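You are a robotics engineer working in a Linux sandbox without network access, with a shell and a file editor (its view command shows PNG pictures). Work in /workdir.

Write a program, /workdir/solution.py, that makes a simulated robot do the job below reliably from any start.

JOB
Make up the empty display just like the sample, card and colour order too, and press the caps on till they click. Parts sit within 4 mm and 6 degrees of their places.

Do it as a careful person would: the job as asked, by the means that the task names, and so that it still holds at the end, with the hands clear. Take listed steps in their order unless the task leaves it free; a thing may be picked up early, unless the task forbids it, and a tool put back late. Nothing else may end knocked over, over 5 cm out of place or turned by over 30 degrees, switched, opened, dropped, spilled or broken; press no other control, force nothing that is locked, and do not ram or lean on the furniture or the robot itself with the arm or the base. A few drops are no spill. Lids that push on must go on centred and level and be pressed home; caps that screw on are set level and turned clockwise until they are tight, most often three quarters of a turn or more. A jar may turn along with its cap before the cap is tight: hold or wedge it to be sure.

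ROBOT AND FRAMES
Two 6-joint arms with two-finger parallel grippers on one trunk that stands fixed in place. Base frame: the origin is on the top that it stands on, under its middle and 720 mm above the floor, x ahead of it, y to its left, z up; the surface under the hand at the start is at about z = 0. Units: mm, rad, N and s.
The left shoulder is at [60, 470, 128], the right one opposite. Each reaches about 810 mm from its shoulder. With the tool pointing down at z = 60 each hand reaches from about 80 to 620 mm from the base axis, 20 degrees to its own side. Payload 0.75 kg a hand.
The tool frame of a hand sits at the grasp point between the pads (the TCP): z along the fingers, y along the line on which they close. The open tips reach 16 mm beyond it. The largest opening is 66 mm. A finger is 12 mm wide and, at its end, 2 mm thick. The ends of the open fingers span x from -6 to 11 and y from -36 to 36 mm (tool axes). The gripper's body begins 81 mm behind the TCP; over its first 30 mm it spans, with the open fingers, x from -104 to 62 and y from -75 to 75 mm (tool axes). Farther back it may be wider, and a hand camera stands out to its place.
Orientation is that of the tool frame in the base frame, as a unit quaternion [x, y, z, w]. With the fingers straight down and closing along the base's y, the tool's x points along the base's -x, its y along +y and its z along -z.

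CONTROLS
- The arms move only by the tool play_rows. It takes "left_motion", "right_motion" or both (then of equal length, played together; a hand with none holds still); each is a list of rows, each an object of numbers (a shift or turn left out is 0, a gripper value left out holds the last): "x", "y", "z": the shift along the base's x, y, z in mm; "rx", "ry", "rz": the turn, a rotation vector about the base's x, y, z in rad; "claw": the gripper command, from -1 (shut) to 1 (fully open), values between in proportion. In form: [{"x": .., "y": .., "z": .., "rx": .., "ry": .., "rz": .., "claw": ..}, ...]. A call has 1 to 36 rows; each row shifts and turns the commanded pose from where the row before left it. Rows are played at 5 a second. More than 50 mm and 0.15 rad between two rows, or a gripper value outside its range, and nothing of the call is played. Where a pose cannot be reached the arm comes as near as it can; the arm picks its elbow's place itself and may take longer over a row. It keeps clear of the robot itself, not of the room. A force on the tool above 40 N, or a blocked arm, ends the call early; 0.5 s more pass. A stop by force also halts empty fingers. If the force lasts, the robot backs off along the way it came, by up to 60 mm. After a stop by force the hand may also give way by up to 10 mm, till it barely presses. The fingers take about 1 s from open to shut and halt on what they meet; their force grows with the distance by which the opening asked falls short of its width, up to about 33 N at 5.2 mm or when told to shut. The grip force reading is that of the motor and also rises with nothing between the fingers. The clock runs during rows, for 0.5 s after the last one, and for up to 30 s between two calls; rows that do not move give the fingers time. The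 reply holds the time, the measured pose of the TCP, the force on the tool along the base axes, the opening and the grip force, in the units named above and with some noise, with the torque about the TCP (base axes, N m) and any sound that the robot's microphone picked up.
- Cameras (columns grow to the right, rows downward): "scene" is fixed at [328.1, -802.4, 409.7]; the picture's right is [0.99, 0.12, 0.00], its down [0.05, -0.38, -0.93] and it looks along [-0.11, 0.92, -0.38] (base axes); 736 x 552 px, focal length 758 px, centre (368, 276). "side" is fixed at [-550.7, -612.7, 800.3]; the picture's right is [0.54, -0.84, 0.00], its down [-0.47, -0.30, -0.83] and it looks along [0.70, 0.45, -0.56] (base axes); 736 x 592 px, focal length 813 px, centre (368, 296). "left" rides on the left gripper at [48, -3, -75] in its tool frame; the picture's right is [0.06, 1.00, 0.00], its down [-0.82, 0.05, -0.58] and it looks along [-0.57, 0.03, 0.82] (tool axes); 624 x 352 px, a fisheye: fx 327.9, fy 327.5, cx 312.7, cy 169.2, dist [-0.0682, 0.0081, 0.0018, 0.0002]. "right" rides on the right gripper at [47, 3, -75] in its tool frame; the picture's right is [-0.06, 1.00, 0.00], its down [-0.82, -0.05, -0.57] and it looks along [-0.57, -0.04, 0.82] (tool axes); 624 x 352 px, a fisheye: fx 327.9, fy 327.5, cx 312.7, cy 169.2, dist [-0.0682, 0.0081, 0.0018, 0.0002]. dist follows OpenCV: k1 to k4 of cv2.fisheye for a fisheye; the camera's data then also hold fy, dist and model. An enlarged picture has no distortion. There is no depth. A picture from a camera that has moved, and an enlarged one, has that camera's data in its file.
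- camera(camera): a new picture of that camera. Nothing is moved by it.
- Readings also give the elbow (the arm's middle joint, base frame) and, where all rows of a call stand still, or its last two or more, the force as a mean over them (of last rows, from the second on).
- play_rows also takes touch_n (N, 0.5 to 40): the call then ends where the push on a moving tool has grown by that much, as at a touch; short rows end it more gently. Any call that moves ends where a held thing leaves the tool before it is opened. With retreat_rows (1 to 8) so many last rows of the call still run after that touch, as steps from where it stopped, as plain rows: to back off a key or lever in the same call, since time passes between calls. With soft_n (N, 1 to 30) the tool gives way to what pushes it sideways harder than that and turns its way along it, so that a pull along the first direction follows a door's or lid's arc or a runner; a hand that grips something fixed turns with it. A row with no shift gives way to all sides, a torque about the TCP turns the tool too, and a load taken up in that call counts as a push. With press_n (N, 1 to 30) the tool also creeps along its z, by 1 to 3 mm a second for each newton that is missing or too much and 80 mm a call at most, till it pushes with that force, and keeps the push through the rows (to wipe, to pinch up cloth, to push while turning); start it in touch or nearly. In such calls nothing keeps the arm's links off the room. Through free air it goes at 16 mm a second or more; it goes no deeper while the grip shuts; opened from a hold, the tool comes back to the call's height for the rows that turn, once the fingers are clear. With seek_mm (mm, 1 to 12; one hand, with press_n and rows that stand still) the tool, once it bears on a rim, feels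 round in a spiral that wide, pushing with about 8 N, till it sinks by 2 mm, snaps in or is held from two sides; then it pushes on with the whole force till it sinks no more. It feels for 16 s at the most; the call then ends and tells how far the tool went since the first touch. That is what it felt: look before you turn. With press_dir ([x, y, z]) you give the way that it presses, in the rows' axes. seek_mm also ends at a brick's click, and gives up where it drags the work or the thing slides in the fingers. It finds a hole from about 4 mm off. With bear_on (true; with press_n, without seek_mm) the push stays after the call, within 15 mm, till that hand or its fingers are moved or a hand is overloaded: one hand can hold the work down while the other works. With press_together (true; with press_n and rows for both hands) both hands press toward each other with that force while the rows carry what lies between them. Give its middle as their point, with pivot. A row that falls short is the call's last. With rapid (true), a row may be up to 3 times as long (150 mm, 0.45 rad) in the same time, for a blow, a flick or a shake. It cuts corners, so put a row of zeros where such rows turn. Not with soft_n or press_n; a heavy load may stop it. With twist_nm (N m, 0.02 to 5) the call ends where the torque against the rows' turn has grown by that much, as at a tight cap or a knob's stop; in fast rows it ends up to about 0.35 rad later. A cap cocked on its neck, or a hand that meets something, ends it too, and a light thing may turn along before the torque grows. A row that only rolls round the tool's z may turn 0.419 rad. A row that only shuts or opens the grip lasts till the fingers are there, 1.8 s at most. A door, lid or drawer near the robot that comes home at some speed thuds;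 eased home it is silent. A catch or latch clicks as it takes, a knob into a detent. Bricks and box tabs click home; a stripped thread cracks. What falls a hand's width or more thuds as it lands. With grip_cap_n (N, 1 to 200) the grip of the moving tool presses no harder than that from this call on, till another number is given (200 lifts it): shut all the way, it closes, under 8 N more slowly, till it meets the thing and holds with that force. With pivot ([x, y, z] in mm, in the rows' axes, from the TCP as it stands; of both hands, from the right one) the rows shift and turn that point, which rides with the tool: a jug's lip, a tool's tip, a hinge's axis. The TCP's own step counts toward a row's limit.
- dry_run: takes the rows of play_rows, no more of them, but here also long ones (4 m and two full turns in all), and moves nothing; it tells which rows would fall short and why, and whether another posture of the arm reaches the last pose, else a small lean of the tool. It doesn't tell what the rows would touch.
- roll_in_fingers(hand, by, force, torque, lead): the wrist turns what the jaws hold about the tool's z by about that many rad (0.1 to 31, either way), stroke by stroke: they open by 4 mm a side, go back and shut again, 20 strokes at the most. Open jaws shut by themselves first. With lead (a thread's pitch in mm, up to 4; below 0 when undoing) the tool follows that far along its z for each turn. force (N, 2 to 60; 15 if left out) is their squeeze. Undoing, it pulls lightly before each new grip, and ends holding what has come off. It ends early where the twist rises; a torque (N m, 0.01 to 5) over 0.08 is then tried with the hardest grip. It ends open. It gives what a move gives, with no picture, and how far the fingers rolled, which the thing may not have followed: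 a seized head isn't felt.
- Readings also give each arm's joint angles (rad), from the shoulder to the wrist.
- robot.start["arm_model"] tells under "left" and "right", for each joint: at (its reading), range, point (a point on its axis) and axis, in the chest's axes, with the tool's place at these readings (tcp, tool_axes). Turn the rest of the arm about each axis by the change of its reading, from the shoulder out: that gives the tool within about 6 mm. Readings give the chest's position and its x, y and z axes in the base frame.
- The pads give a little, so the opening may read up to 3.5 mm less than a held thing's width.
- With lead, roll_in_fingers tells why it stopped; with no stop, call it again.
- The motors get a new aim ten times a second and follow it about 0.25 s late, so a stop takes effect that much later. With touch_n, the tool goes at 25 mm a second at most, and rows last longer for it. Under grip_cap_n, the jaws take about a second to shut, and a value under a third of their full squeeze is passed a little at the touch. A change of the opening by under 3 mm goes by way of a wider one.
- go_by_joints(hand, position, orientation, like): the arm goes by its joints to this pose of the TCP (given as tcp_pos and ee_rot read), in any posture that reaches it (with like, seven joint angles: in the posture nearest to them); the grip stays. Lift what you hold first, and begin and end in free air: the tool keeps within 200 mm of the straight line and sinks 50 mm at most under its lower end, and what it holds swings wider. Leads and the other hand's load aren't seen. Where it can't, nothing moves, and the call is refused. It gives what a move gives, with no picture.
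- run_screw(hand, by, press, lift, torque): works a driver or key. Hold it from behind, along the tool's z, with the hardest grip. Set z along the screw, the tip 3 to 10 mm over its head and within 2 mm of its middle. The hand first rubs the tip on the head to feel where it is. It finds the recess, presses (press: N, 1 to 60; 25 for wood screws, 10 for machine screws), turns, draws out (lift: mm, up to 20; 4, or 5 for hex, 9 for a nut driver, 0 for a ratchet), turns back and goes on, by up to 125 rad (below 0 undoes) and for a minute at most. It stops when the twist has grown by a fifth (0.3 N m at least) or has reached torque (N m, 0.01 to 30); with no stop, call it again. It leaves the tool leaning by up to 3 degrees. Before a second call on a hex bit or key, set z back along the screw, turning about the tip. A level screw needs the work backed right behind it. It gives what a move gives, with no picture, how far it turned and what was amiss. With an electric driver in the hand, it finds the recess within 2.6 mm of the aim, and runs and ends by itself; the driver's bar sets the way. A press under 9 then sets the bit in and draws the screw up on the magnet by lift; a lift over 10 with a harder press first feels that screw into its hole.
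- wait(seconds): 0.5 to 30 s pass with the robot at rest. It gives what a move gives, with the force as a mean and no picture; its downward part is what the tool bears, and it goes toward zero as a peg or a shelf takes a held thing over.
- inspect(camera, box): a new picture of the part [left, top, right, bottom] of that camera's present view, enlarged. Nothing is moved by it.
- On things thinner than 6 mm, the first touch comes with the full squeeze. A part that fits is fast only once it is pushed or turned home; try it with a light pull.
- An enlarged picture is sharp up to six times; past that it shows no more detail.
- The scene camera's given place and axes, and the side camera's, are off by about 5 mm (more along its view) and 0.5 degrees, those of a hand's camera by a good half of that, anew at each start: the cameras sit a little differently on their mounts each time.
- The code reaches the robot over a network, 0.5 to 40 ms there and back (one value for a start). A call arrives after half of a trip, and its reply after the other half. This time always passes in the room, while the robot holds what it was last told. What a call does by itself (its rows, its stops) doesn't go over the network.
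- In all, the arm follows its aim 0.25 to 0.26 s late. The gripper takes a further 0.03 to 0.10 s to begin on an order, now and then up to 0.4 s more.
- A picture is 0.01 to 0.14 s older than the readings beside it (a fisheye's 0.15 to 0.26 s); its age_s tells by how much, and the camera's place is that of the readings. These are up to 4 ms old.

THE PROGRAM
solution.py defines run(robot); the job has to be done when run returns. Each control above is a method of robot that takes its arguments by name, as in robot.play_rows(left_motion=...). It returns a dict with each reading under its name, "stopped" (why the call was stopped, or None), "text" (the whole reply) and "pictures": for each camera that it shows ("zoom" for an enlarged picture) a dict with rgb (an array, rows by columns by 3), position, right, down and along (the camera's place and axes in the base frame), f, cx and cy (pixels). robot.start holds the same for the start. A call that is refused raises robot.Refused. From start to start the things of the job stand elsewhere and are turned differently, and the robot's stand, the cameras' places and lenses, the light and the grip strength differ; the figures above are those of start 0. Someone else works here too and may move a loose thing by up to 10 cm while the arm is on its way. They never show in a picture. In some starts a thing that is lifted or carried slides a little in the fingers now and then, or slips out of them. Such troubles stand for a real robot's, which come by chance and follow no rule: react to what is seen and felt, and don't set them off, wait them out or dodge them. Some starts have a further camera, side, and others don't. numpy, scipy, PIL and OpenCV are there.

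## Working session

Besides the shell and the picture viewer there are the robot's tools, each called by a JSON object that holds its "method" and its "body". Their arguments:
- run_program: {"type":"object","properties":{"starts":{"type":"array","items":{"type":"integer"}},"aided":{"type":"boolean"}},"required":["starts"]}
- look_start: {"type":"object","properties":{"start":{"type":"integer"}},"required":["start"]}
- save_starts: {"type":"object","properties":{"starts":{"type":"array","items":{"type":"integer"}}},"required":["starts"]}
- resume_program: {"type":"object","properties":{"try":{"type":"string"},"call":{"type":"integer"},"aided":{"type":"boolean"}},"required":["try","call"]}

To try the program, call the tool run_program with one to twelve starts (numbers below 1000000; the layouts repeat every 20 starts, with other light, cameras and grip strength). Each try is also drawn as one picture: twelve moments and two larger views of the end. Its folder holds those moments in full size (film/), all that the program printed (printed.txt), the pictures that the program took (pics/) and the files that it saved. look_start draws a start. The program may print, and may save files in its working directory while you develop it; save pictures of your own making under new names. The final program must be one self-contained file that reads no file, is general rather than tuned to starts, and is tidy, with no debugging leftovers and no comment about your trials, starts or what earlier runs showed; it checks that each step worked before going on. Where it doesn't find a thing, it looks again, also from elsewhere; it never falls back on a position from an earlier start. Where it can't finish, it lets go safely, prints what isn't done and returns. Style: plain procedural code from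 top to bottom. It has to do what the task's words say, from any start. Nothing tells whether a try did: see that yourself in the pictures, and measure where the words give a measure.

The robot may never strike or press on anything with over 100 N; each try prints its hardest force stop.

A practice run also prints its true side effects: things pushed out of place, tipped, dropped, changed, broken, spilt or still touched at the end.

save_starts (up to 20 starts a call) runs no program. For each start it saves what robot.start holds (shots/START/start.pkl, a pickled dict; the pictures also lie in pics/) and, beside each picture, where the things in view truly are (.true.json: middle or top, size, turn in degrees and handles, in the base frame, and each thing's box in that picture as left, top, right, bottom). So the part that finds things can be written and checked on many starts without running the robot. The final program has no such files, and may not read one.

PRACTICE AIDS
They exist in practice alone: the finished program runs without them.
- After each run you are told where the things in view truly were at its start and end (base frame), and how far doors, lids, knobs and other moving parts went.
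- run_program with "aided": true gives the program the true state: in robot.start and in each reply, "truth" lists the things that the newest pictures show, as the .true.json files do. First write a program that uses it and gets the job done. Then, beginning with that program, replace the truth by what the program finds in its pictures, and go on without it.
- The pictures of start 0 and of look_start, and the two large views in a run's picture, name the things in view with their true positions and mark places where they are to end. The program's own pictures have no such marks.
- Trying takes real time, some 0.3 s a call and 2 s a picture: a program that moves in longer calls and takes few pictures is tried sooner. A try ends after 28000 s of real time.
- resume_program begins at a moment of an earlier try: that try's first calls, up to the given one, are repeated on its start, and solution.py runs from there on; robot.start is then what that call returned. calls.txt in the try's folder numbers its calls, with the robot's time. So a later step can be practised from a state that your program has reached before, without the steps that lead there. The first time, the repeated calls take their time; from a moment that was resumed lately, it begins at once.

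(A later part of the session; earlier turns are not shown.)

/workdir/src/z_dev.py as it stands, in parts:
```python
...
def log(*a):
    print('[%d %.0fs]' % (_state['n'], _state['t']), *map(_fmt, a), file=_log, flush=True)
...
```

```bash
cd /workdir && cat > t34.py <<'EOF'
"landing errors of dips"
import glob,re,sys,numpy as np
TR=((0,0),(0,.7),(0,-.7),(.7,0),(-.7,0),(0,1.5),(0,-1.5))
rows=[];seqs=[]
for f in sorted(sum([glob.glob(f'runs/{r}_start*/log.txt') for r in sys.argv[1:]],[])):
    seq=[];cur=None
    for l in open(f):
        m=re.search(r'held (.*?) \d\.\d',l)
        if m: name=m[1]
        m=re.search(r'dip (from|to) \[(.*)\]',l)
        if m:
            v=np.array(m[2].split(),float)
            if m[1]=='from': cur=dict(name=name,frm=v,to=[],ok=True,k=len(seq),f=f);seq.append(cur)
            else: cur['to'].append(v)
        if 'BLOCKED' in l: cur['ok']=False
        if ('SITS' in l or 'TROUBLE' in l) and seq: seqs.append(seq);seq=[]
for kind in ('tube','cap'):
    S=[s for s in seqs if kind in s[0]['name']]
    print(kind,len(S),'tries',np.bincount([len(s) for s in S]))
    P=np.array([[*(a['to'][0][:2]-TR[a['k']]),*(b['to'][0][:2]-TR[b['k']])] for s in S for a,b in zip(s,s[1:]) if not b['ok'] or b['to'][0][2]>-4])
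    if len(P)>3: print(' consecutive',len(P),'sd',P.std(0).round(2),'slope',(np.sum(P[:,:2]*P[:,2:])/np.sum(P[:,:2]**2)).round(2))
    A=[a for s in S for a in s];d=np.array([np.hypot(*a['to'][0][:2]) for a in A]);ok=np.array([a['ok'] for a in A]);z=np.array([a['to'][0][2] for a in A])
    print(' blocked: landing off',np.percentile(d[~ok],[10,25,50,75,90]).round(2),'depth',np.percentile(z[~ok],[10,25,50,75,90]).round(2))
    print(' ok, first dip shallow:',(ok&(z>-4)).sum(),np.percentile(d[ok&(z>-4)],[10,25,50,75,90]).round(2))
    print(' from z',np.percentile([a['frm'][2] for a in A],[10,50,90]))
EOF
python3 t34.py 017 018 021 022 025
```

```text
tube 229 tries [  0 157  46  16   3   3   1   2   0   1]Traceback (most recent call last):
  File "/workdir/t34.py", line 20, in <module>
    P=np.array([[*(a['to'][0][:2]-TR[a['k']]),*(b['to'][0][:2]-TR[b['k']])] for s in S for a,b in zip(s,s[1:]) if not b['ok'] or b['to'][0][2]>-4])
                                                               ~~^^^^^^^^
IndexError: tuple index out of range
```

```bash
cd /workdir && ls && wc -l src/*.py solution.py && cat build.py && cat src/i_work.py
```

```text
__pycache__
an1.py
build.py
cal1.py
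cal2.py
cal3.py
dev.py
e1.py
ed.py
exp
geo.py
kin.py
lib0.py
m1.py
m2.py
mkfall.py
mkheld.py
mont.py
pics
plot.py
runs
shots
snap.py
solution.py
src
src_015
src_017
src_018
src_020
src_022
src_025
src_old1
start0
surv.py
t1.py
t10.py
t11.py
t12.py
t13.py
t14.py
t15.py
t16.py
t17.py
t18.py
t19.py
t2.py
t20.py
t21.py
t22.py
t23.py
t24.py
t25.py
t26.py
t27.py
t28.py
t29.py
t3.py
t30.py
t31.py
t32.py
t33.py
t34.py
t4.py
t5.py
t6.py
t7.py
t8.py
t9.py
truth.py
v
vis.py
   149 src/a_geo.py
   158 src/b_shapes.py
   217 src/c_vision.py
   137 src/d_find.py
   129 src/e_room.py
   214 src/f_move.py
   120 src/g_survey.py
   128 src/h_plan.py
   355 src/i_work.py
    73 src/j_recover.py
    58 src/y_run.py
    74 src/z_dev.py
  1812 solution.py
  3624 total
"build.py [final] -> solution.py"
import glob,sys
final='final' in sys.argv
src=''.join(open(f).read() for f in sorted(glob.glob('/workdir/src/[a-%s]_*.py'%('y' if final else 'z'))))
if final: src=''.join(l for l in src.splitlines(True) if '#DEV' not in l)
compile(src,'s','exec');open('/workdir/solution.py','w').write(src);print(len(src.splitlines()),'lines')
# ---------------------------------------------------------------- measuring from close by

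# How far a thing may be from where it is thought to be: shifts along and turns about x, y and z.
STANDING = (4, 4, 1.5, .004, .004, .02)
BETWEEN_ARMS = (2.5, 2.5, 2, .007, .007, .01)
ON_TABLE = (3, 3, 1, .003, .003, .001)
IN_HOLE = (.4, .4, .6, .02, .02, .001)
IN_SLOT = (.6, .6, .6, .025, .005, .008)
IN_FINGERS = (3, 1, 3, .015, .06, .015)
LET_GO = {'tube': (.4, .4, 3, .02, .02, .001), 'cone': (1.5, 1.5, 3, .03, .03, .001),
          'cap': (1, 1, 2, .02, .02, .001), 'card': (.6, .6, 3, .025, .005, .008)}
ASKEW = (6, 1, 6, .03, .1, .01)
# How a part may have slid in the fingers: sideways, down and round the pads.
SLIDES = [(7, 0, 0), (-7, 0, 0), (0, -7, 0)] + [(0, down, angle) for down in (0, 8, 16, 24) for angle in (0, .17, -.17)]


def measure(name, views, spread, frame=None, start=None, least=.35):
    """Update a thing's pose from these views; tells whether it was seen about where it should be."""
    thing = things[name]
    found = fit(thing, views, spread, frame, start)
    log('  fit', name, found['share'], found['count'], untwist(inv(thing['T']) @ found['T']) * np.repeat([1, 57.3], 3)) #DEV
    for view in views: SHOW(view, thing, found['T']) #DEV
    seen = found['share'] > least and found['count'] > 12
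    if seen:
        place_thing(name, found['T'])
    return seen


def measure_standing(name, views):
    """The same for a thing on the table, searching wider if need be."""
    spread = ON_TABLE if things[name]['kind'] == 'cap' else STANDING
    return any(measure(name, views, wider * np.array(spread), start=levelled(things[name]['T']), least=.45) for wider in (1, 2))


def measure_held(hand, views, spread=IN_FINGERS):
    """Update how the load sits in the fingers; where it is seen poorly, it may have slid farther."""
    arm, part = arms[hand], things[arms[hand]['load']]
    tool = true_tool(hand, views[0]['q'] if views[0]['hand'] == hand else None)
    part['T'], pads = tool @ arm['hold'], tool @ shift(*GRIP_POINT)
    found, card = fit(part, views, spread, pads), part['kind'] == 'card'

    def between_pads(T):
        return distance(part['shapes'][0], apply(inv(T), pads[:3, 3])) < 6

    if found['share'] < (.85 if card else .7):
        starts = [shift(z=-down) @ pads @ shift(x) @ turn('y', angle) @ inv(pads) @ part['T'] for x, down, angle in SLIDES]
        slid = [fit(part, views, IN_FINGERS, pads, start) for start in starts if between_pads(start)]
        log('  wider', found['share'], [f['share'] for f in slid]) #DEV
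        found = max((f for f in slid if f['share'] > found['share'] + .12 and between_pads(f['T'])), key=lambda f: f['share'], default=found)
    log('  held', part['name'], found['share'], found['count'], untwist(inv(part['T']) @ found['T']) * np.repeat([1, 57.3], 3)) #DEV
    for view in views: SHOW(view, part, found['T']) #DEV
    if found['share'] < (.55 if card else .25):
        raise Trouble(f"the {part['name']} is not seen in the fingers")
    part['T'], arm['hold'] = found['T'], inv(tool) @ found['T']


def has_slid(hand, hold):
    """Whether the load now sits too differently in the fingers for what was planned with this hold."""
    return np.linalg.norm(untwist(inv(hold) @ arms[hand]['hold']) / np.repeat([12, .1], 3)) > 1


def watch_seat(hand, part, along):
    """Put this hand's camera where it sees the block and a part over its seat, if it can along a level direction."""
    grip = GRIPS[part['kind']]
    over_seat = apply(seat_of(part), [(x, 0, grip['entry'] + z) for z in (5, 15, 30, 45) for x in (-grip['width'] / 2, grip['width'] / 2)])
    corners = apply(things['block']['T'], [(x, y, BLOCK_TOP + 4) for x in (-95, 95) for y in (-40, 40)])
    watch(hand, np.r_[over_seat, corners], part['name'], along)


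def display_views(hand, part, point):
    """Look at a point of the display from this hand and from the other, and bring the views into line by the block.

    The other hand looks at a card twice, at its face and along its edge.
    """
    block, views, found_edges, edge_count = things['block'], [], 0, 1
    middle = (point + 2 * apply(block['T'], [0, 0, 50])) / 3
    taken = [look_at(hand, point, 200), look_at(other(hand), middle, 270)]
    if part['kind'] == 'card':
        watch_seat(other(hand), part, min(block['T'][:3, :2].T, key=lambda axis: abs(axis @ (middle - taken[1]['C'][:3, 3]))))
        taken.append(look_at(other(hand), middle, 270))
    for view in taken:
        found = fit(block, [view], BETWEEN_ARMS if views else STANDING, start=levelled(block['T']))
        log('  block', view['hand'], found['share'], found['count'], untwist(inv(block['T']) @ found['T']) * np.repeat([1, 57.3], 3)) #DEV
        SHOW(view, block, found['T']) #DEV
        found_edges, edge_count = found_edges + found['share'] * found['count'], edge_count + found['count']
        if found['count'] > 40 and found['share'] > .6:
            if views:
                view['C'] = block['T'] @ inv(found['T']) @ view['C']
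            else:
                place_thing('block', found['T'])
            views.append(view)
    if not views or found_edges < .55 * edge_count:
        raise Trouble('the block is not where it was')
    return views


def measure_at_seat(hand, part, spread=IN_FINGERS):
    views = display_views(hand, part, part['T'][:3, 3])
    base = part['seat'][0]
    if base != 'block' and not measure(base, views, IN_HOLE, things[base]['T'] @ shift(z=13)):
        raise Trouble(f'{base} is not seen in the block')
    measure_held(hand, views, spread)


def grip_place(part):
    return apply(part['T'], [0, 0, GRIPS[part['kind']]['height']])


def height_over_seat(part):
    return apply(inv(seat_of(part)) @ part['T'], part['tip'])[2]


def sits(part):
    """Whether a part's measured pose is that of its seat, and a cap has clicked."""
    off, middle = inv(seat_of(part)) @ part['T'], thing_balls(part)[:, :3].mean(0)
    log('SITS', part['name'], apply(off, middle) - middle, np.degrees(np.arccos(min(1, off[2, 2])))) #DEV
    return np.linalg.norm(apply(off, middle) - middle) < 4 and off[2, 2] > np.cos(.1) and (part['kind'] != 'cap' or part['clicked'])


# ---------------------------------------------------------------- handling the parts

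# The torque that each joint gives for a radian between its aim and its place, in N mm.
STIFFNESS = np.array([150, 150, 260, 60, 100, 60]) * 1e3
# For each try at starting a part into its place: how it is shifted and turned.
ROUND_TRIES = ((0, 0, 0), (0, .7, .2), (0, -.7, -.2), (.7, 0, .1), (-.7, 0, -.1), (0, 1.5, .2), (0, -1.5, -.2))
CARD_TRIES = [(0, y, 0) for y in (0, .6, -.6, 1.3, -1.3, 0, 2, -2)]


def pick(hand, part, grasp):
    """Take a part from where it stands, or from the other hand, and lift it clear."""
    grip, arm, name, base = GRIPS[part['kind']], arms[hand], part['name'], part['on']
    travel(hand, joints_for(hand, shift(z=grip['hover']) @ part['T'] @ grasp), grip['width'] + 17, first=True)
    for height in (grip['hover'] - 31, 0):
        if base not in HANDS:
            view = look_at(hand, grip_place(part), 150)
            if (height or not base) and not measure_standing(root_of(name), [view]):
                raise Trouble(f'the {root_of(name)} is not where it was')
            if base and not measure(name, [view], IN_SLOT if part['kind'] == 'card' else IN_HOLE, part['T'] @ shift(z=10)):
                raise Trouble(f'the {name} is not where it was')
        settle(hand, shift(z=height) @ part['T'] @ grasp, sideways=2.5 if height else 1., upright=4 if height else 1.5)
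    set_opening(hand, 0, 6, grip_cap_n=grip['force'])
    if not grip_holds(hand, part):
        set_opening(hand, 0, 6)
    log('gripped', name, arm['opening']) #DEV
    if not grip_holds(hand, part):
        raise Trouble(f'the fingers missed the {name}')
    if base in HANDS:
        let_go(base, hand)
    hold = inv(true_tool(hand)) @ part['T']
    off_centre = apply(hold @ grasp, GRIP_POINT)[1]
    arm.update(load=name, hold=shift(y=-off_centre) @ hold)
    part['on'] = hand
    if base in HANDS:
        return park(base)
    rise(hand, LIFT, 16)


def let_go(hand, on):
    """Open the fingers a little and lift the hand clear."""
    part = things[arms[hand]['load']]
    arms[hand]['load'], part['on'] = None, on
    opening = GRIPS[part['kind']]['width'] + 10
    set_opening(hand, opening)
    if arms[hand]['opening'] < opening - 3:
        set_opening(hand, opening)
    rise(hand, GRIPS[part['kind']]['hover'])


def dip(hand, depth):
    """Lower the tool by the shoulder alone, so that a part that meets something presses lightly and does not skid."""
    arm = arms[hand]
    start = arm['q'] + arm['sag'] + SHOULDER * arm['band']
    start[1] = max(start[1], arm['aim'][1])
    depth = max(depth, 2)
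    aims = between(start, start - SHOULDER * depth / tool_motion(hand, arm['q'])[1, 2], int(depth / 2.5) + 2)
    play(hand, [*in_rows(hand, aims[:1], 30), *aims[1:], aims[-1]])
    arm['way'] = 1


def tool_at(hand, part, height):
    """The tool's pose with the held part so high over its seat."""
    return seat_of(part) @ shift(z=height) @ part['spin'] @ inv(arms[hand]['hold'])


def line_up(hand, part, sideways):
    """Bring a part's tip to just over its place, on the arc along which a dip will take it in."""
    grip, tip = GRIPS[part['kind']], apply(arms[hand]['hold'], part['tip'])
    q = joints_for(hand, tool_at(hand, part, grip['entry'] - grip['lead']))
    way = (apply(true_tool(hand, q + SHOULDER * .001), tip) - apply(true_tool(hand, q), tip)) / .001
    settle(hand, true_tool(hand, q + SHOULDER * (grip['lead'] + 4.5) / way[2]), tip, sideways, 2, way[:2] / way[2])


def enter(hand, part, tries):
    """Start a held part into its hole or slot or over its tube; where it catches, lift it and aim again."""
    grip, arm, spin = GRIPS[part['kind']], arms[hand], part['spin']
    glide(hand, tool_at(hand, part, grip['entry'] + 12))
    for x, y, angle in tries:
        turned = spin @ turn('z', angle)
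        part['spin'] = shift(x, y) @ (turned if seat_costs(hand, part, arm['hold'][None], turned[None]) < np.inf else spin)
        line_up(hand, part, 1)
        measure_at_seat(hand, part, np.array(IN_FINGERS) / 2)
        line_up(hand, part, .4)
        log('dip from', apply(inv(seat_of(part) @ shift(z=grip['entry'])) @ part['T'], part['tip'])) #DEV
        for _ in range(2):
            dip(hand, height_over_seat(part) - grip['entry'] + grip['lead'] + 8)
            log('dip to', apply(inv(seat_of(part) @ shift(z=grip['entry'])) @ part['T'], part['tip'])) #DEV
            depth = grip['entry'] - height_over_seat(part)
            if depth > grip['lead'] + 5.2 or part['clicked']:
                return
            if depth < 1.6:
                break
        log('BLOCKED', part['name'], x, y, angle) #DEV
        nudge(hand, shift(z=max(4, depth + 4)) @ true_tool(hand), learn=False)
    raise Trouble(f"the {part['name']} does not go in")


def corner_first(corner, inset, tilt):
    """The card's pose against its seat when it is tilted about a lower corner that is so far in from its place."""
    side = np.sign(corner[0])
    return shift(x=corner[0] - side * inset) @ turn('y', side * tilt) @ shift(*-corner)


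def enter_slot(hand, card):
    """Put one corner of the card into the slot, slide it to the slot's end and swing the other corner in."""
    corners, entry = np.array([[60., 0, 0], [-60, 0, 0]]), GRIPS['card']['entry']
    spins = np.array([corner_first(corner, 8, .12) for corner in corners])
    k = seat_costs(hand, card, arms[hand]['hold'][None], spins).argmin()
    card.update(tip=corners[k], spin=spins[k])
    enter(hand, card, CARD_TRIES)
    for _ in range(3):
        for tilt in (.12, .12, .06, 0):
            card['spin'] = corner_first(corners[k], -1.5, tilt)
            nudge(hand, tool_at(hand, card, entry - 8), learn=False)
            log('swing', apply(inv(seat_of(card) @ shift(z=entry)) @ card['T'], corners)) #DEV
        measure_at_seat(hand, card)
        log('swung', apply(inv(seat_of(card) @ shift(z=entry)) @ card['T'], corners)) #DEV
        depths = entry - apply(inv(seat_of(card)) @ card['T'], corners)[:, 2]
        if depths.min() > 2:
            return card.update(tip=corners[depths.argmin()], spin=np.eye(4))
        if depths[k] < 2:
            break
    raise Trouble('the card does not go into its slot')


def lower(hand, part, goal, step):
    """Lower a part that has started into its place, until it is at most the goal over its seat or goes no farther."""
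    halts = 0
    for _ in range(8):
        height = height_over_seat(part)
        log('going in', untwist(inv(seat_of(part) @ part['spin']) @ part['T']) * np.repeat([1, 57.3], 3)) #DEV
        if height < goal + 2.5 or part['clicked'] or halts == 3:
            break
        nudge(hand, tool_at(hand, part, max(height - step, goal + 1)), learn=part['kind'] == 'cone')
        if height_over_seat(part) > height - 1.5:
            dip(hand, 4)
            halts += 1


def feed_in(hand, cone):
    """Lower a cone into its tube until the fingers are just over the rim."""
    arm, entry = arms[hand], GRIPS['cone']['entry']
    glide(hand, tool_at(hand, cone, entry + 10))
    measure_at_seat(hand, cone, np.array(IN_FINGERS) / 2)
    settle(hand, tool_at(hand, cone, entry + 6), arm['hold'][:3, 3])
    centres, radii = tool_balls(inv(arm['hold']), arm['opening'])
    lower(hand, cone, entry + 8 - np.min(centres[:, 2] - radii), 20)


def press_home(hand, cap):
    """Push a held cap down, harder and harder, until it clicks."""
    arm = arms[hand]
    start = arm['q'] + arm['sag'] + SHOULDER * arm['band']
    for force in (5, 10, 15, 20, 26, 32):
        if cap['clicked']:
            break
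        aim = start - force * tool_motion(hand, arm['q'])[:, 2] / STIFFNESS
        play(hand, [*in_rows(hand, [aim], 6), aim])
        log('press', force, height_over_seat(cap)) #DEV
    play(hand, in_rows(hand, [arm['q'] + arm['sag']], 30))
    if not cap['clicked']:
        raise Trouble(f"the {cap['name']} does not click")


def put(hand, part):
    """Take a held part to its seat and put it in; one that has slid far in the fingers is left to be planned anew."""
    grip, arm, name = GRIPS[part['kind']], arms[hand], part['name']
    hovers = [joints_for(hand, tool_at(hand, part, grip['entry'] + z)) for z in ((90, 70, 50, 35) if part['seat'][0] == 'block' else (35,))]
    travel(hand, next((q for q in hovers if strain(q) < .5), hovers[-1]), first=True)
    watch_seat(other(hand), part, true_tool(hand)[:3, 1])
    planned = arm['hold']
    measure_at_seat(hand, part)
    if has_slid(hand, planned):
        return
    if part['kind'] == 'cone':
        feed_in(hand, part)
    else:
        if part['kind'] == 'card':
            enter_slot(hand, part)
        else:
            enter(hand, part, ROUND_TRIES)
        lower(hand, part, grip['release'], 8)
    if part['kind'] == 'cap':
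        press_home(hand, part)
    elif height_over_seat(part) > grip['entry'] - 12:
        raise Trouble(f'the {name} sticks on its way in')
    let_go(hand, part['seat'][0])
    part['T'] = seat_of(part)
    part['done'] = measure(name, display_views(hand, part, grip_place(part)), LET_GO[part['kind']], least=.45) and sits(part)
    if not part['done']:
        raise Trouble(f'the {name} does not sit in its place')


def hand_over(giver, card):
    """Pass the card to the other hand; one that has slid far in the fingers is left to be planned anew."""
    planned = arms[giver]['hold']
    cost, place, grasp = plan_hand_over(giver, card, planned)
    if not np.isfinite(cost):
        raise Trouble('the card cannot be passed to the other hand')
    travel(giver, joints_for(giver, place @ inv(planned)), first=True)
    watch(other(giver), apply(card['T'], thing_balls(card)[::4, :3]), 'card', card['T'][:3, 1])
    measure_held(giver, [look_at(other(giver), apply(card['T'], [0, 0, 75]), 240)], np.array(IN_FINGERS) * [1, 2, 1, 1, 1, 1])
    if not has_slid(giver, planned):
        pick(other(giver), card, grasp)


def set_down(hand, part, anew=True):
    """Stand a held part on the table; anew, where it can be picked up again to go to its seat."""
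    cost, T = plan_set_down(hand, part, arms[hand]['hold'], anew)
    if not np.isfinite(cost):
        raise Trouble(f"there is no place to set the {part['name']} down")
    travel(hand, joints_for(hand, shift(z=LIFT) @ T @ inv(arms[hand]['hold'])), first=True)
    settle(hand, shift(z=5) @ T @ inv(arms[hand]['hold']), sideways=3)
    dip(hand, part['T'][2, 3] + 3)
    let_go(hand, None)
    part['T'] = flat(*part['T'][:2, 3], 0.)


def bring(part):
    """One go at taking a part towards its seat."""
    if part['name'] not in things:
        raise Trouble(f"the {part['name']} is not found")
    if part['on'] not in HANDS:
        hand, grasp = plan_pick(part)
        pick(hand, part, grasp)
    hand = part['on']
    cost, spins = put_costs(hand, part, arms[hand]['hold'][None])
    if np.isfinite(cost[0]):
        part.update(spin=spins[0], tip=np.zeros(3))
        put(hand, part)
    elif part['kind'] == 'card':
        hand_over(hand, part)
    else:
        set_down(hand, part)
```

```bash
cd /workdir && cat src/f_move.py src/j_recover.py src/y_run.py
```

```text
# ---------------------------------------------------------------- moving

# A joint comes to rest short of its aim: by its sag, and by its friction band against the way it moved.
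FRICTION_BAND = np.array([.0025, .019, .003, .0015, .002, .0015])
LEAST_MOVE = np.array([.0005, .002, .002, .002, .002, .002])
SHOULDER = np.array([0, 1., 0, 0, 0, 0])
# Postures of the right arm; those of the left are their mirror images.
PARK = (-.15, -.5, 1.7, 0, 1.85, -.15)
WALL_VIEW = (.45, -.6, 1.95, 0, .95, 0)
SURVEY = ((1.34, -.07, 1.45, -.72, 1.59, -1.83), (1.36, .42, .72, -.84, 1.82, -1.93), (1.04, .03, 1.13, -.32, 1.57, -2.51),
          (1.16, .25, .93, .22, 1.53, 2.69), (.16, -.07, 1.36, .8, 1.98, 1.54), (.04, -.44, 1.84, .79, 1.33, 2.02),
          (.06, -.81, 1.93, .71, 1.53, 2.24))
SURVEY_OFFSETS = ((0, 0, 0, 0, 0, 0), (-.12, -.1, 0, 0, .15, 0), (0, -.18, .1, .15, .1, -.15))


def read_tool(reply, hand):
    return pose(Rotation.from_quat(reply[hand + '_ee_rot']).as_matrix(), reply[hand + '_tcp_pos'])


def note(reply):
    """Take in the readings and the sounds of a reply."""
    heard = ' '.join(line for line in reply['text'].splitlines() if line.startswith('heard'))
    for hand, arm in arms.items():
        read = mirrored(hand, np.delete(reply[hand + '_joint angles'], 2))
        arm.update(q=fused(hand, read, read_tool(reply, hand)), opening=reply[hand + '_opening'])
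        if arm['load']:
            part = things[arm['load']]
            part['T'] = true_tool(hand) @ arm['hold']
            part['clicked'] |= part['kind'] == 'cap' and ('snap' in heard or 'click' in heard)
    return reply


def grip_holds(hand, part):
    width = GRIPS[part['kind']]['width']
    return max(.4, width - 5) < arms[hand]['opening'] < width + 2


def play(hand, aims, opening=None, **options):
    """Play rows that lead the commanded posture through these aims."""
    arm = arms[hand]
    for first in range(0, len(aims), 36):
        T = links(hand, np.array([arm['aim'], *aims[first:first + 36]]))[2]
        steps = np.c_[np.diff(T[:, :3, 3], axis=0), untwist(T[1:] @ inv(T[:-1]))[:, 3:]]
        rows = [dict(zip(('x', 'y', 'z', 'rx', 'ry', 'rz'), step.tolist())) for step in steps]
        if opening is not None:
            rows[0]['claw'] = float(np.clip(opening / 33 - 1, -1, 1))
        reply = note(job['robot'].play_rows(**{hand + '_motion': rows}, **options))
        arm['aim'] = np.array(aims[first:first + 36][-1])
        if reply['stopped'] or 'out of reach' in reply['text']:
            arm['aim known'] = False
        if reply['stopped']:
            arm['aim'] = arm['q'] + arm['sag']
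        if arm['load'] and not grip_holds(hand, things[arm['load']]):
            part = things.pop(arm['load'])
            arm['load'] = part['on'] = None
            raise Trouble(f"the {part['name']} has slipped out of the fingers")
        if reply['stopped']:
            raise Trouble(f"the {hand} arm was stopped: {reply['stopped']}")


def in_rows(hand, postures, step):
    """Aims along straight joint moves through the postures, at most step mm apart and eased at both ends."""
    q = np.vstack([between(a, b, 60) for a, b in zip([arms[hand]['aim'], *postures], postures)])
    T = links(hand, q)[2]
    change = untwist(inv(T[:-1]) @ T[1:])
    way = np.r_[0, np.cumsum(np.maximum(np.linalg.norm(change[:, :3], axis=1), np.linalg.norm(change[:, 3:], axis=1) * 300) + 1e-9)]
    pace = np.ones(int(way[-1] / step) + 2)
    pace[[0, -1]] = .5
    return np.array([np.interp(np.cumsum(pace) / pace.sum() * way[-1], way, joint) for joint in q.T]).T


def learn_friction(hand, before, gain):
    """Correct sag and band by how far the joints came to rest from where they were expected."""
    arm = arms[hand]
    middle = arm['aim'] - arm['sag']
    expected = np.clip(before, middle - arm['band'], middle + arm['band'])
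    surprise, way = gain * (expected - arm['q']), np.sign(expected[1] - before[1])
    arm['sag'] = arm['sag'] + surprise
    if way == -arm['way'] and gain < 1:
        wider = np.clip(arm['band'][1] + way * surprise[1] / 2, .01, .03) - arm['band'][1]
        arm['band'][1] += wider
        arm['sag'][1] -= way * wider
    arm['way'] = way or arm['way']


def travel(hand, goal, opening=None, first=False):
    """Take the arm to a posture through free air; if it comes first, the other arm makes way."""
    arm = arms[hand]
    straight = arm_balls(hand, between(arm['q'], goal, 15), 66, load_of(hand))
    if first and not arms[other(hand)]['load'] and balls_apart(straight, present_balls(other(hand))).min() < 60:
        park(other(hand))
    postures = route(hand, goal)
    if postures is None:
        raise Trouble(f'there is no free way for the {hand} arm')
    aims = in_rows(hand, [q + arm['sag'] for q in postures], 28 if arm['load'] else 42)
    play(hand, [*aims, aims[-1]], opening)
    if not arm['aim known']:
        T = links(hand, arm['aim'])[2]
        with suppress(job['robot'].Refused):
            note(job['robot'].go_by_joints(hand=hand, position=T[:3, 3].tolist(), orientation=Rotation.from_matrix(T[:3, :3]).as_quat().tolist(),
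                                           like=np.insert(mirrored(hand, arm['aim']), 2, 0).tolist()))
            arm['aim known'] = True
        return learn_friction(hand, arm['q'], 1)
    last = aims[-1] - aims[max(0, len(aims) - 4)]
    learn_friction(hand, arm['q'] - np.sign(last) * (abs(last) > 2.5 * FRICTION_BAND), 1)


def nudge(hand, T, learn=True):
    """One short, straight move of the tool to T, with each joint aimed past its friction."""
    arm = arms[hand]
    before, goal = arm['q'], joints_for(hand, T)
    if abs(goal - before).max() > .6:
        raise Trouble(f'the {hand} wrist cannot follow this move')
    lead = arm['sag'] + np.sign(goal - before) * (abs(goal - before) > LEAST_MOVE) * arm['band']
    count = int(max(np.linalg.norm(T[:3, 3] - true_tool(hand)[:3, 3]) / 7, abs(goal - before).sum() / .12)) + 1
    aims = between(before, goal, count + 1)[1:] + lead
    lead_in = in_rows(hand, aims[:1], 30)
    play(hand, [*lead_in, *aims[1:], aims[-1]])
    if learn:
        learn_friction(hand, before, .55)


def glide(hand, T, step=22., learn=True):
    """Move the tool to T along a straight line, correcting after each step."""
    start = true_tool(hand)
    whole = untwist(inv(start) @ T)
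    count = int(max(np.linalg.norm(whole[:3]), np.linalg.norm(whole[3:]) * 150) / step) + 1
    for k in range(1, count + 1):
        nudge(hand, start @ twist(whole * k / count), learn)


def settle(hand, T, point=GRIP_POINT, sideways=1., upright=1.5, slant=np.zeros(2)):
    """Move to T and correct until this point of the tool is that near to an upright or slanting line through its place."""
    for _ in range(5):
        miss, angle = apply(true_tool(hand), point) - apply(T, point), np.linalg.norm(untwist(inv(T) @ true_tool(hand))[3:])
        if np.hypot(*miss[:2] - slant * miss[2]) < sideways and abs(miss[2]) < upright and angle < .012:
            break
        glide(hand, T)
    log('settle', hand, _, apply(true_tool(hand), point) - apply(T, point), untwist(true_tool(hand) @ inv(T))[3:] * 57.3) #DEV


def rise(hand, height, step=22., learn=True):
    """Go straight up, as far as the arm reaches."""
    tools = shift(z=np.linspace(height, 0, 10)) @ true_tool(hand)
    able = np.flatnonzero(joints_for(hand, tools)[:, 2] > .33)
    if len(able):
        glide(hand, tools[able[0]], step, learn)


def set_opening(hand, opening, rows=3, **options):
    play(hand, [arms[hand]['aim']] * rows, opening, **options)


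def parked(hand):
    return abs(arms[hand]['q'] - mirrored(hand, PARK)).max() < .1


def park(hand):
    if not parked(hand):
        travel(hand, mirrored(hand, PARK))


# ---------------------------------------------------------------- looking

# The line of sight that passes between the fingertips, as a frame in the tool.
SIGHT = shift(47.6, 0, -75.2) @ turn('y', -.52)


def look(hand, box=WIDE):
    return make_view(hand, job['robot'].inspect(camera=hand, box=[int(v) for v in box])['pictures']['zoom'])


def look_at(hand, point, width):
    """An enlarged picture that shows so much of the surroundings of a point."""
    Y, size = apply(inv(true_camera(hand)), point), np.array([624, 352])
    half = np.clip(165 * width / np.linalg.norm(Y), 45, 175)
    middle = np.clip(size / 2 + 320 * np.arccos(unit(Y)[2]) * unit(Y[:2]), half, size - half)
    return look(hand, [*middle - half, *middle + half])


def watch(hand, X, skip=None, along=None):
    """Put this hand's camera where it sees the points X well, if it can along a level direction.

    After each new survey it prefers another side.
    """
    arm, point = arms[hand], np.mean(X, 0)
    azimuth, elevation, away, roll = (a.ravel() for a in np.meshgrid(
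        np.radians(np.arange(0, 360, 15.)), np.radians((25, 38, 50)), (300., 380., 470.), np.radians(np.arange(0, 360, 45.))))
    tools = pose(p=point) @ turn('z', azimuth) @ turn('y', 1.5 * np.pi - elevation) @ shift(z=-away) @ turn('z', roll) @ inv(SIGHT)
    q = np.vstack([arm['q'], joints_for(hand, tools)])
    sights = true_tool(hand, q) @ SIGHT
    to_point = point - sights[:, :3, 3]
    cost = strain(q) + np.linalg.norm(to_point, axis=1) / 400 + .1 * abs(q - arm['q']).sum(1) + .25 * np.minimum(np.arange(len(q)), 1)
    cost[np.sum(unit(to_point) * sights[:, :3, 2], 1) < .985] = np.inf
    if along is not None:
        cost += (1 + (skip == 'card')) * np.sqrt(1 - (unit(to_point[:, :2]) @ unit(along[:2])) ** 2)
    if job['surveys'] > 1:
        cost += .4 * unit(to_point) @ turn('z', 2.4 * job['surveys'])[:3, 0]
    order = np.argsort(cost)[:min(300, np.isfinite(cost).sum())]
    if len(order):
        order = order[(clearance(hand, q[order], 66) > 35)
                      & (balls_apart(arm_balls(hand, q[order], 66), present_balls(other(hand))) > 70)][:60]
    for k in order:
        view = dict(hand=hand, C=true_camera(hand, q[k]), img=np.empty((352, 624, 0)), f=330., centre=np.array([312., 170.]),
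                    opening=66., robot=rest_of_robot(hand))
        cost[k] += 3 * np.mean(~(in_sight(view, X, skip, 3, through_tubes=False) & past_robot(view, X)))
    for k in order[np.argsort(cost[order])][:5]:
        if k and route(hand, q[k]):
            log('watch', hand, cost[k], np.degrees([azimuth[k - 1], elevation[k - 1], roll[k - 1]]), away[k - 1]) #DEV
            return travel(hand, q[k], 66)
        if not k:
            return set_opening(hand, 66) if arm['opening'] < 60 else None


# ---------------------------------------------------------------- putting trouble right

def withdraw(hand):
    """Take a hand out of the way; it keeps a loose part that it still holds."""
    arm, part = arms[hand], things.get(arms[hand]['load'])
    if part and part['clicked']:
        let_go(hand, part['seat'][0])
    elif part:
        with suppress(Trouble):
            set_opening(hand, 0, 6)
    if not arm['load'] and arm['opening'] < 24:
        set_opening(hand, arm['opening'] + 10)
    if true_tool(hand)[2, 3] < 200:
        rise(hand, 60, learn=False)
    park(hand)


def take_stock(views):
    """Check that the things on the table stand where they stood, and search for those that do not."""
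    standing = [thing for thing in things.values() if thing['kind'] in FOOTPRINTS and thing['kind'] != 'sample' and not thing['on']]
    moved = [thing for thing in standing if not measure_standing(thing['name'], best_views(views, thing['T'], thing['name']))]
    families = [{name: things.pop(name) for name in family(thing['name'])} for thing in moved]
    for thing, members in zip(moved, families):
        x, y = thing['T'][:2, 3]
        reach = 130 + FOOTPRINTS[thing['kind']][1] / 2
        found = find(thing['name'], thing['kind'], views, (x - reach, x + reach, y - reach, y + reach), look=thing['colour'])
        log('MOVED', thing['name'], found and (found['share'], found['T'][:3, 3] - thing['T'][:3, 3])) #DEV
        if found or thing['kind'] != 'cap':
            things.update(members)
        if found:
            period = FOOTPRINTS[thing['kind']][3]
            place_thing(thing['name'], found['T'] @ turn('z', -period * np.round(yaw_of(inv(thing['T']) @ found['T']) / period)))


def is_at(part, base, place):
    """Look from close by whether a part stands at this place in or on a base."""
    things[part['name']] = part
    part.update(T=things[base]['T'] @ place, on=base)
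    X = apply(part['T'], thing_balls(part)[:, :3])
    hand = min((hand for hand in HANDS if not arms[hand]['load']), key=lambda hand: np.linalg.norm(X[0] - shoulder(hand)))
    watch(hand, X, part['name'], part['T'][:3, 1] if part['kind'] == 'card' else None)
    view = look_at(hand, X.mean(0), 240)
    park(hand)
    measure_standing(root_of(base), [view])
    if part['kind'] == 'card':
        return (measure('card', [view], LET_GO['card'], least=.6)
                or measure('card', [view], ASKEW, part['T'] @ shift(z=CARD_HEIGHT / 2), part['T'] @ shift(z=12), least=.6))
    return measure(part['name'], [view], LET_GO[part['kind']], least=.45)


def locate(part, views):
    """Find a part that is in no hand: at its seat, where it came from, or on the table."""
    if is_at(part, *part['seat']):
        part['done'] = sits(part)
    elif not (part['home'] and is_at(part, *part['home'])):
        del things[part['name']]
        found = part['kind'] == 'cap' and find(part['name'], 'cap', views, look=part['colour'])
        log('LOST', part['name'], found and (found['share'], found['T'][:3, 3])) #DEV
        if found:
            part.update(T=found['T'], on=None)
            things[part['name']] = part


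def recover(part):
    """After trouble with a part: clear the hands away, look at everything again and find the part."""
    for hand in sorted(HANDS, key=lambda hand: -true_tool(hand)[2, 3]):
        withdraw(hand)
    views = survey_views()
    take_stock(views)
    if part['on'] not in HANDS:
        locate(part, views)


# ---------------------------------------------------------------- the job

def list_parts():
    """The parts in the order in which they go in, each with its seat and the parts that must be in before it."""
    parts = []

    def add(name, kind, seat, after=(), colour=None):
        part = things.get(name) or new_thing(name, kind, None, colour=colour)
        home = part['on'] and (part['on'], inv(things[part['on']]['T']) @ part['T'])
        part.update(seat=seat, home=home, after=after, done=False, clicked=False)
        parts.append(part)
        return part

    tubes = [add(f'tube {k + 1}', 'tube', ('block', shift(*at, 8))) for k, at in enumerate(HOLES)]
    cones = [add(f'{colour} cone', 'cone', (tube['name'], shift(z=4)), [tube], colour) for tube, colour in zip(tubes, job['order'])]
    for tube, cone in zip(tubes, cones):
        add(f"{cone['colour']} cap", 'cap', (tube['name'], shift(z=81)), [tube, cone], cone['colour'])
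    add('card', 'card', ('block', flat(0, SLOT_Y, job['card turn'], 8)))
    return parts


def work_on(part):
    """Bring a part to its seat, looking again after each trouble; one that will not go in is set down."""
    failures = (Trouble, job['robot'].Refused)
    for _ in range(8):
        try:
            bring(part)
        except failures as trouble:
            print(f'Looking again: {trouble}.')
            log('TROUBLE', trouble) #DEV
            with suppress(*failures):
                recover(part)
        if part['done']:
            return
    if part['on'] in HANDS:
        with suppress(*failures):
            set_down(part['on'], part, anew=False)


def run(robot):
    for store in (arms, things, job):
        store.clear()
    job.update(robot=robot, surveys=0)
    start_arms(robot.start)
    try:
        survey()
    except (Trouble, robot.Refused) as trouble:
        print(f'Nothing is done: {trouble}.')
        return
    parts = list_parts()
    for part in parts:
        if all(earlier['done'] for earlier in part['after']):
            work_on(part)
    for hand in HANDS:
        with suppress(Trouble, robot.Refused):
            withdraw(hand)
    missing = [part['name'] for part in parts if not part['done']]
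    print(f"Not in place: {', '.join(missing)}." if missing else 'The display is made up.')
```

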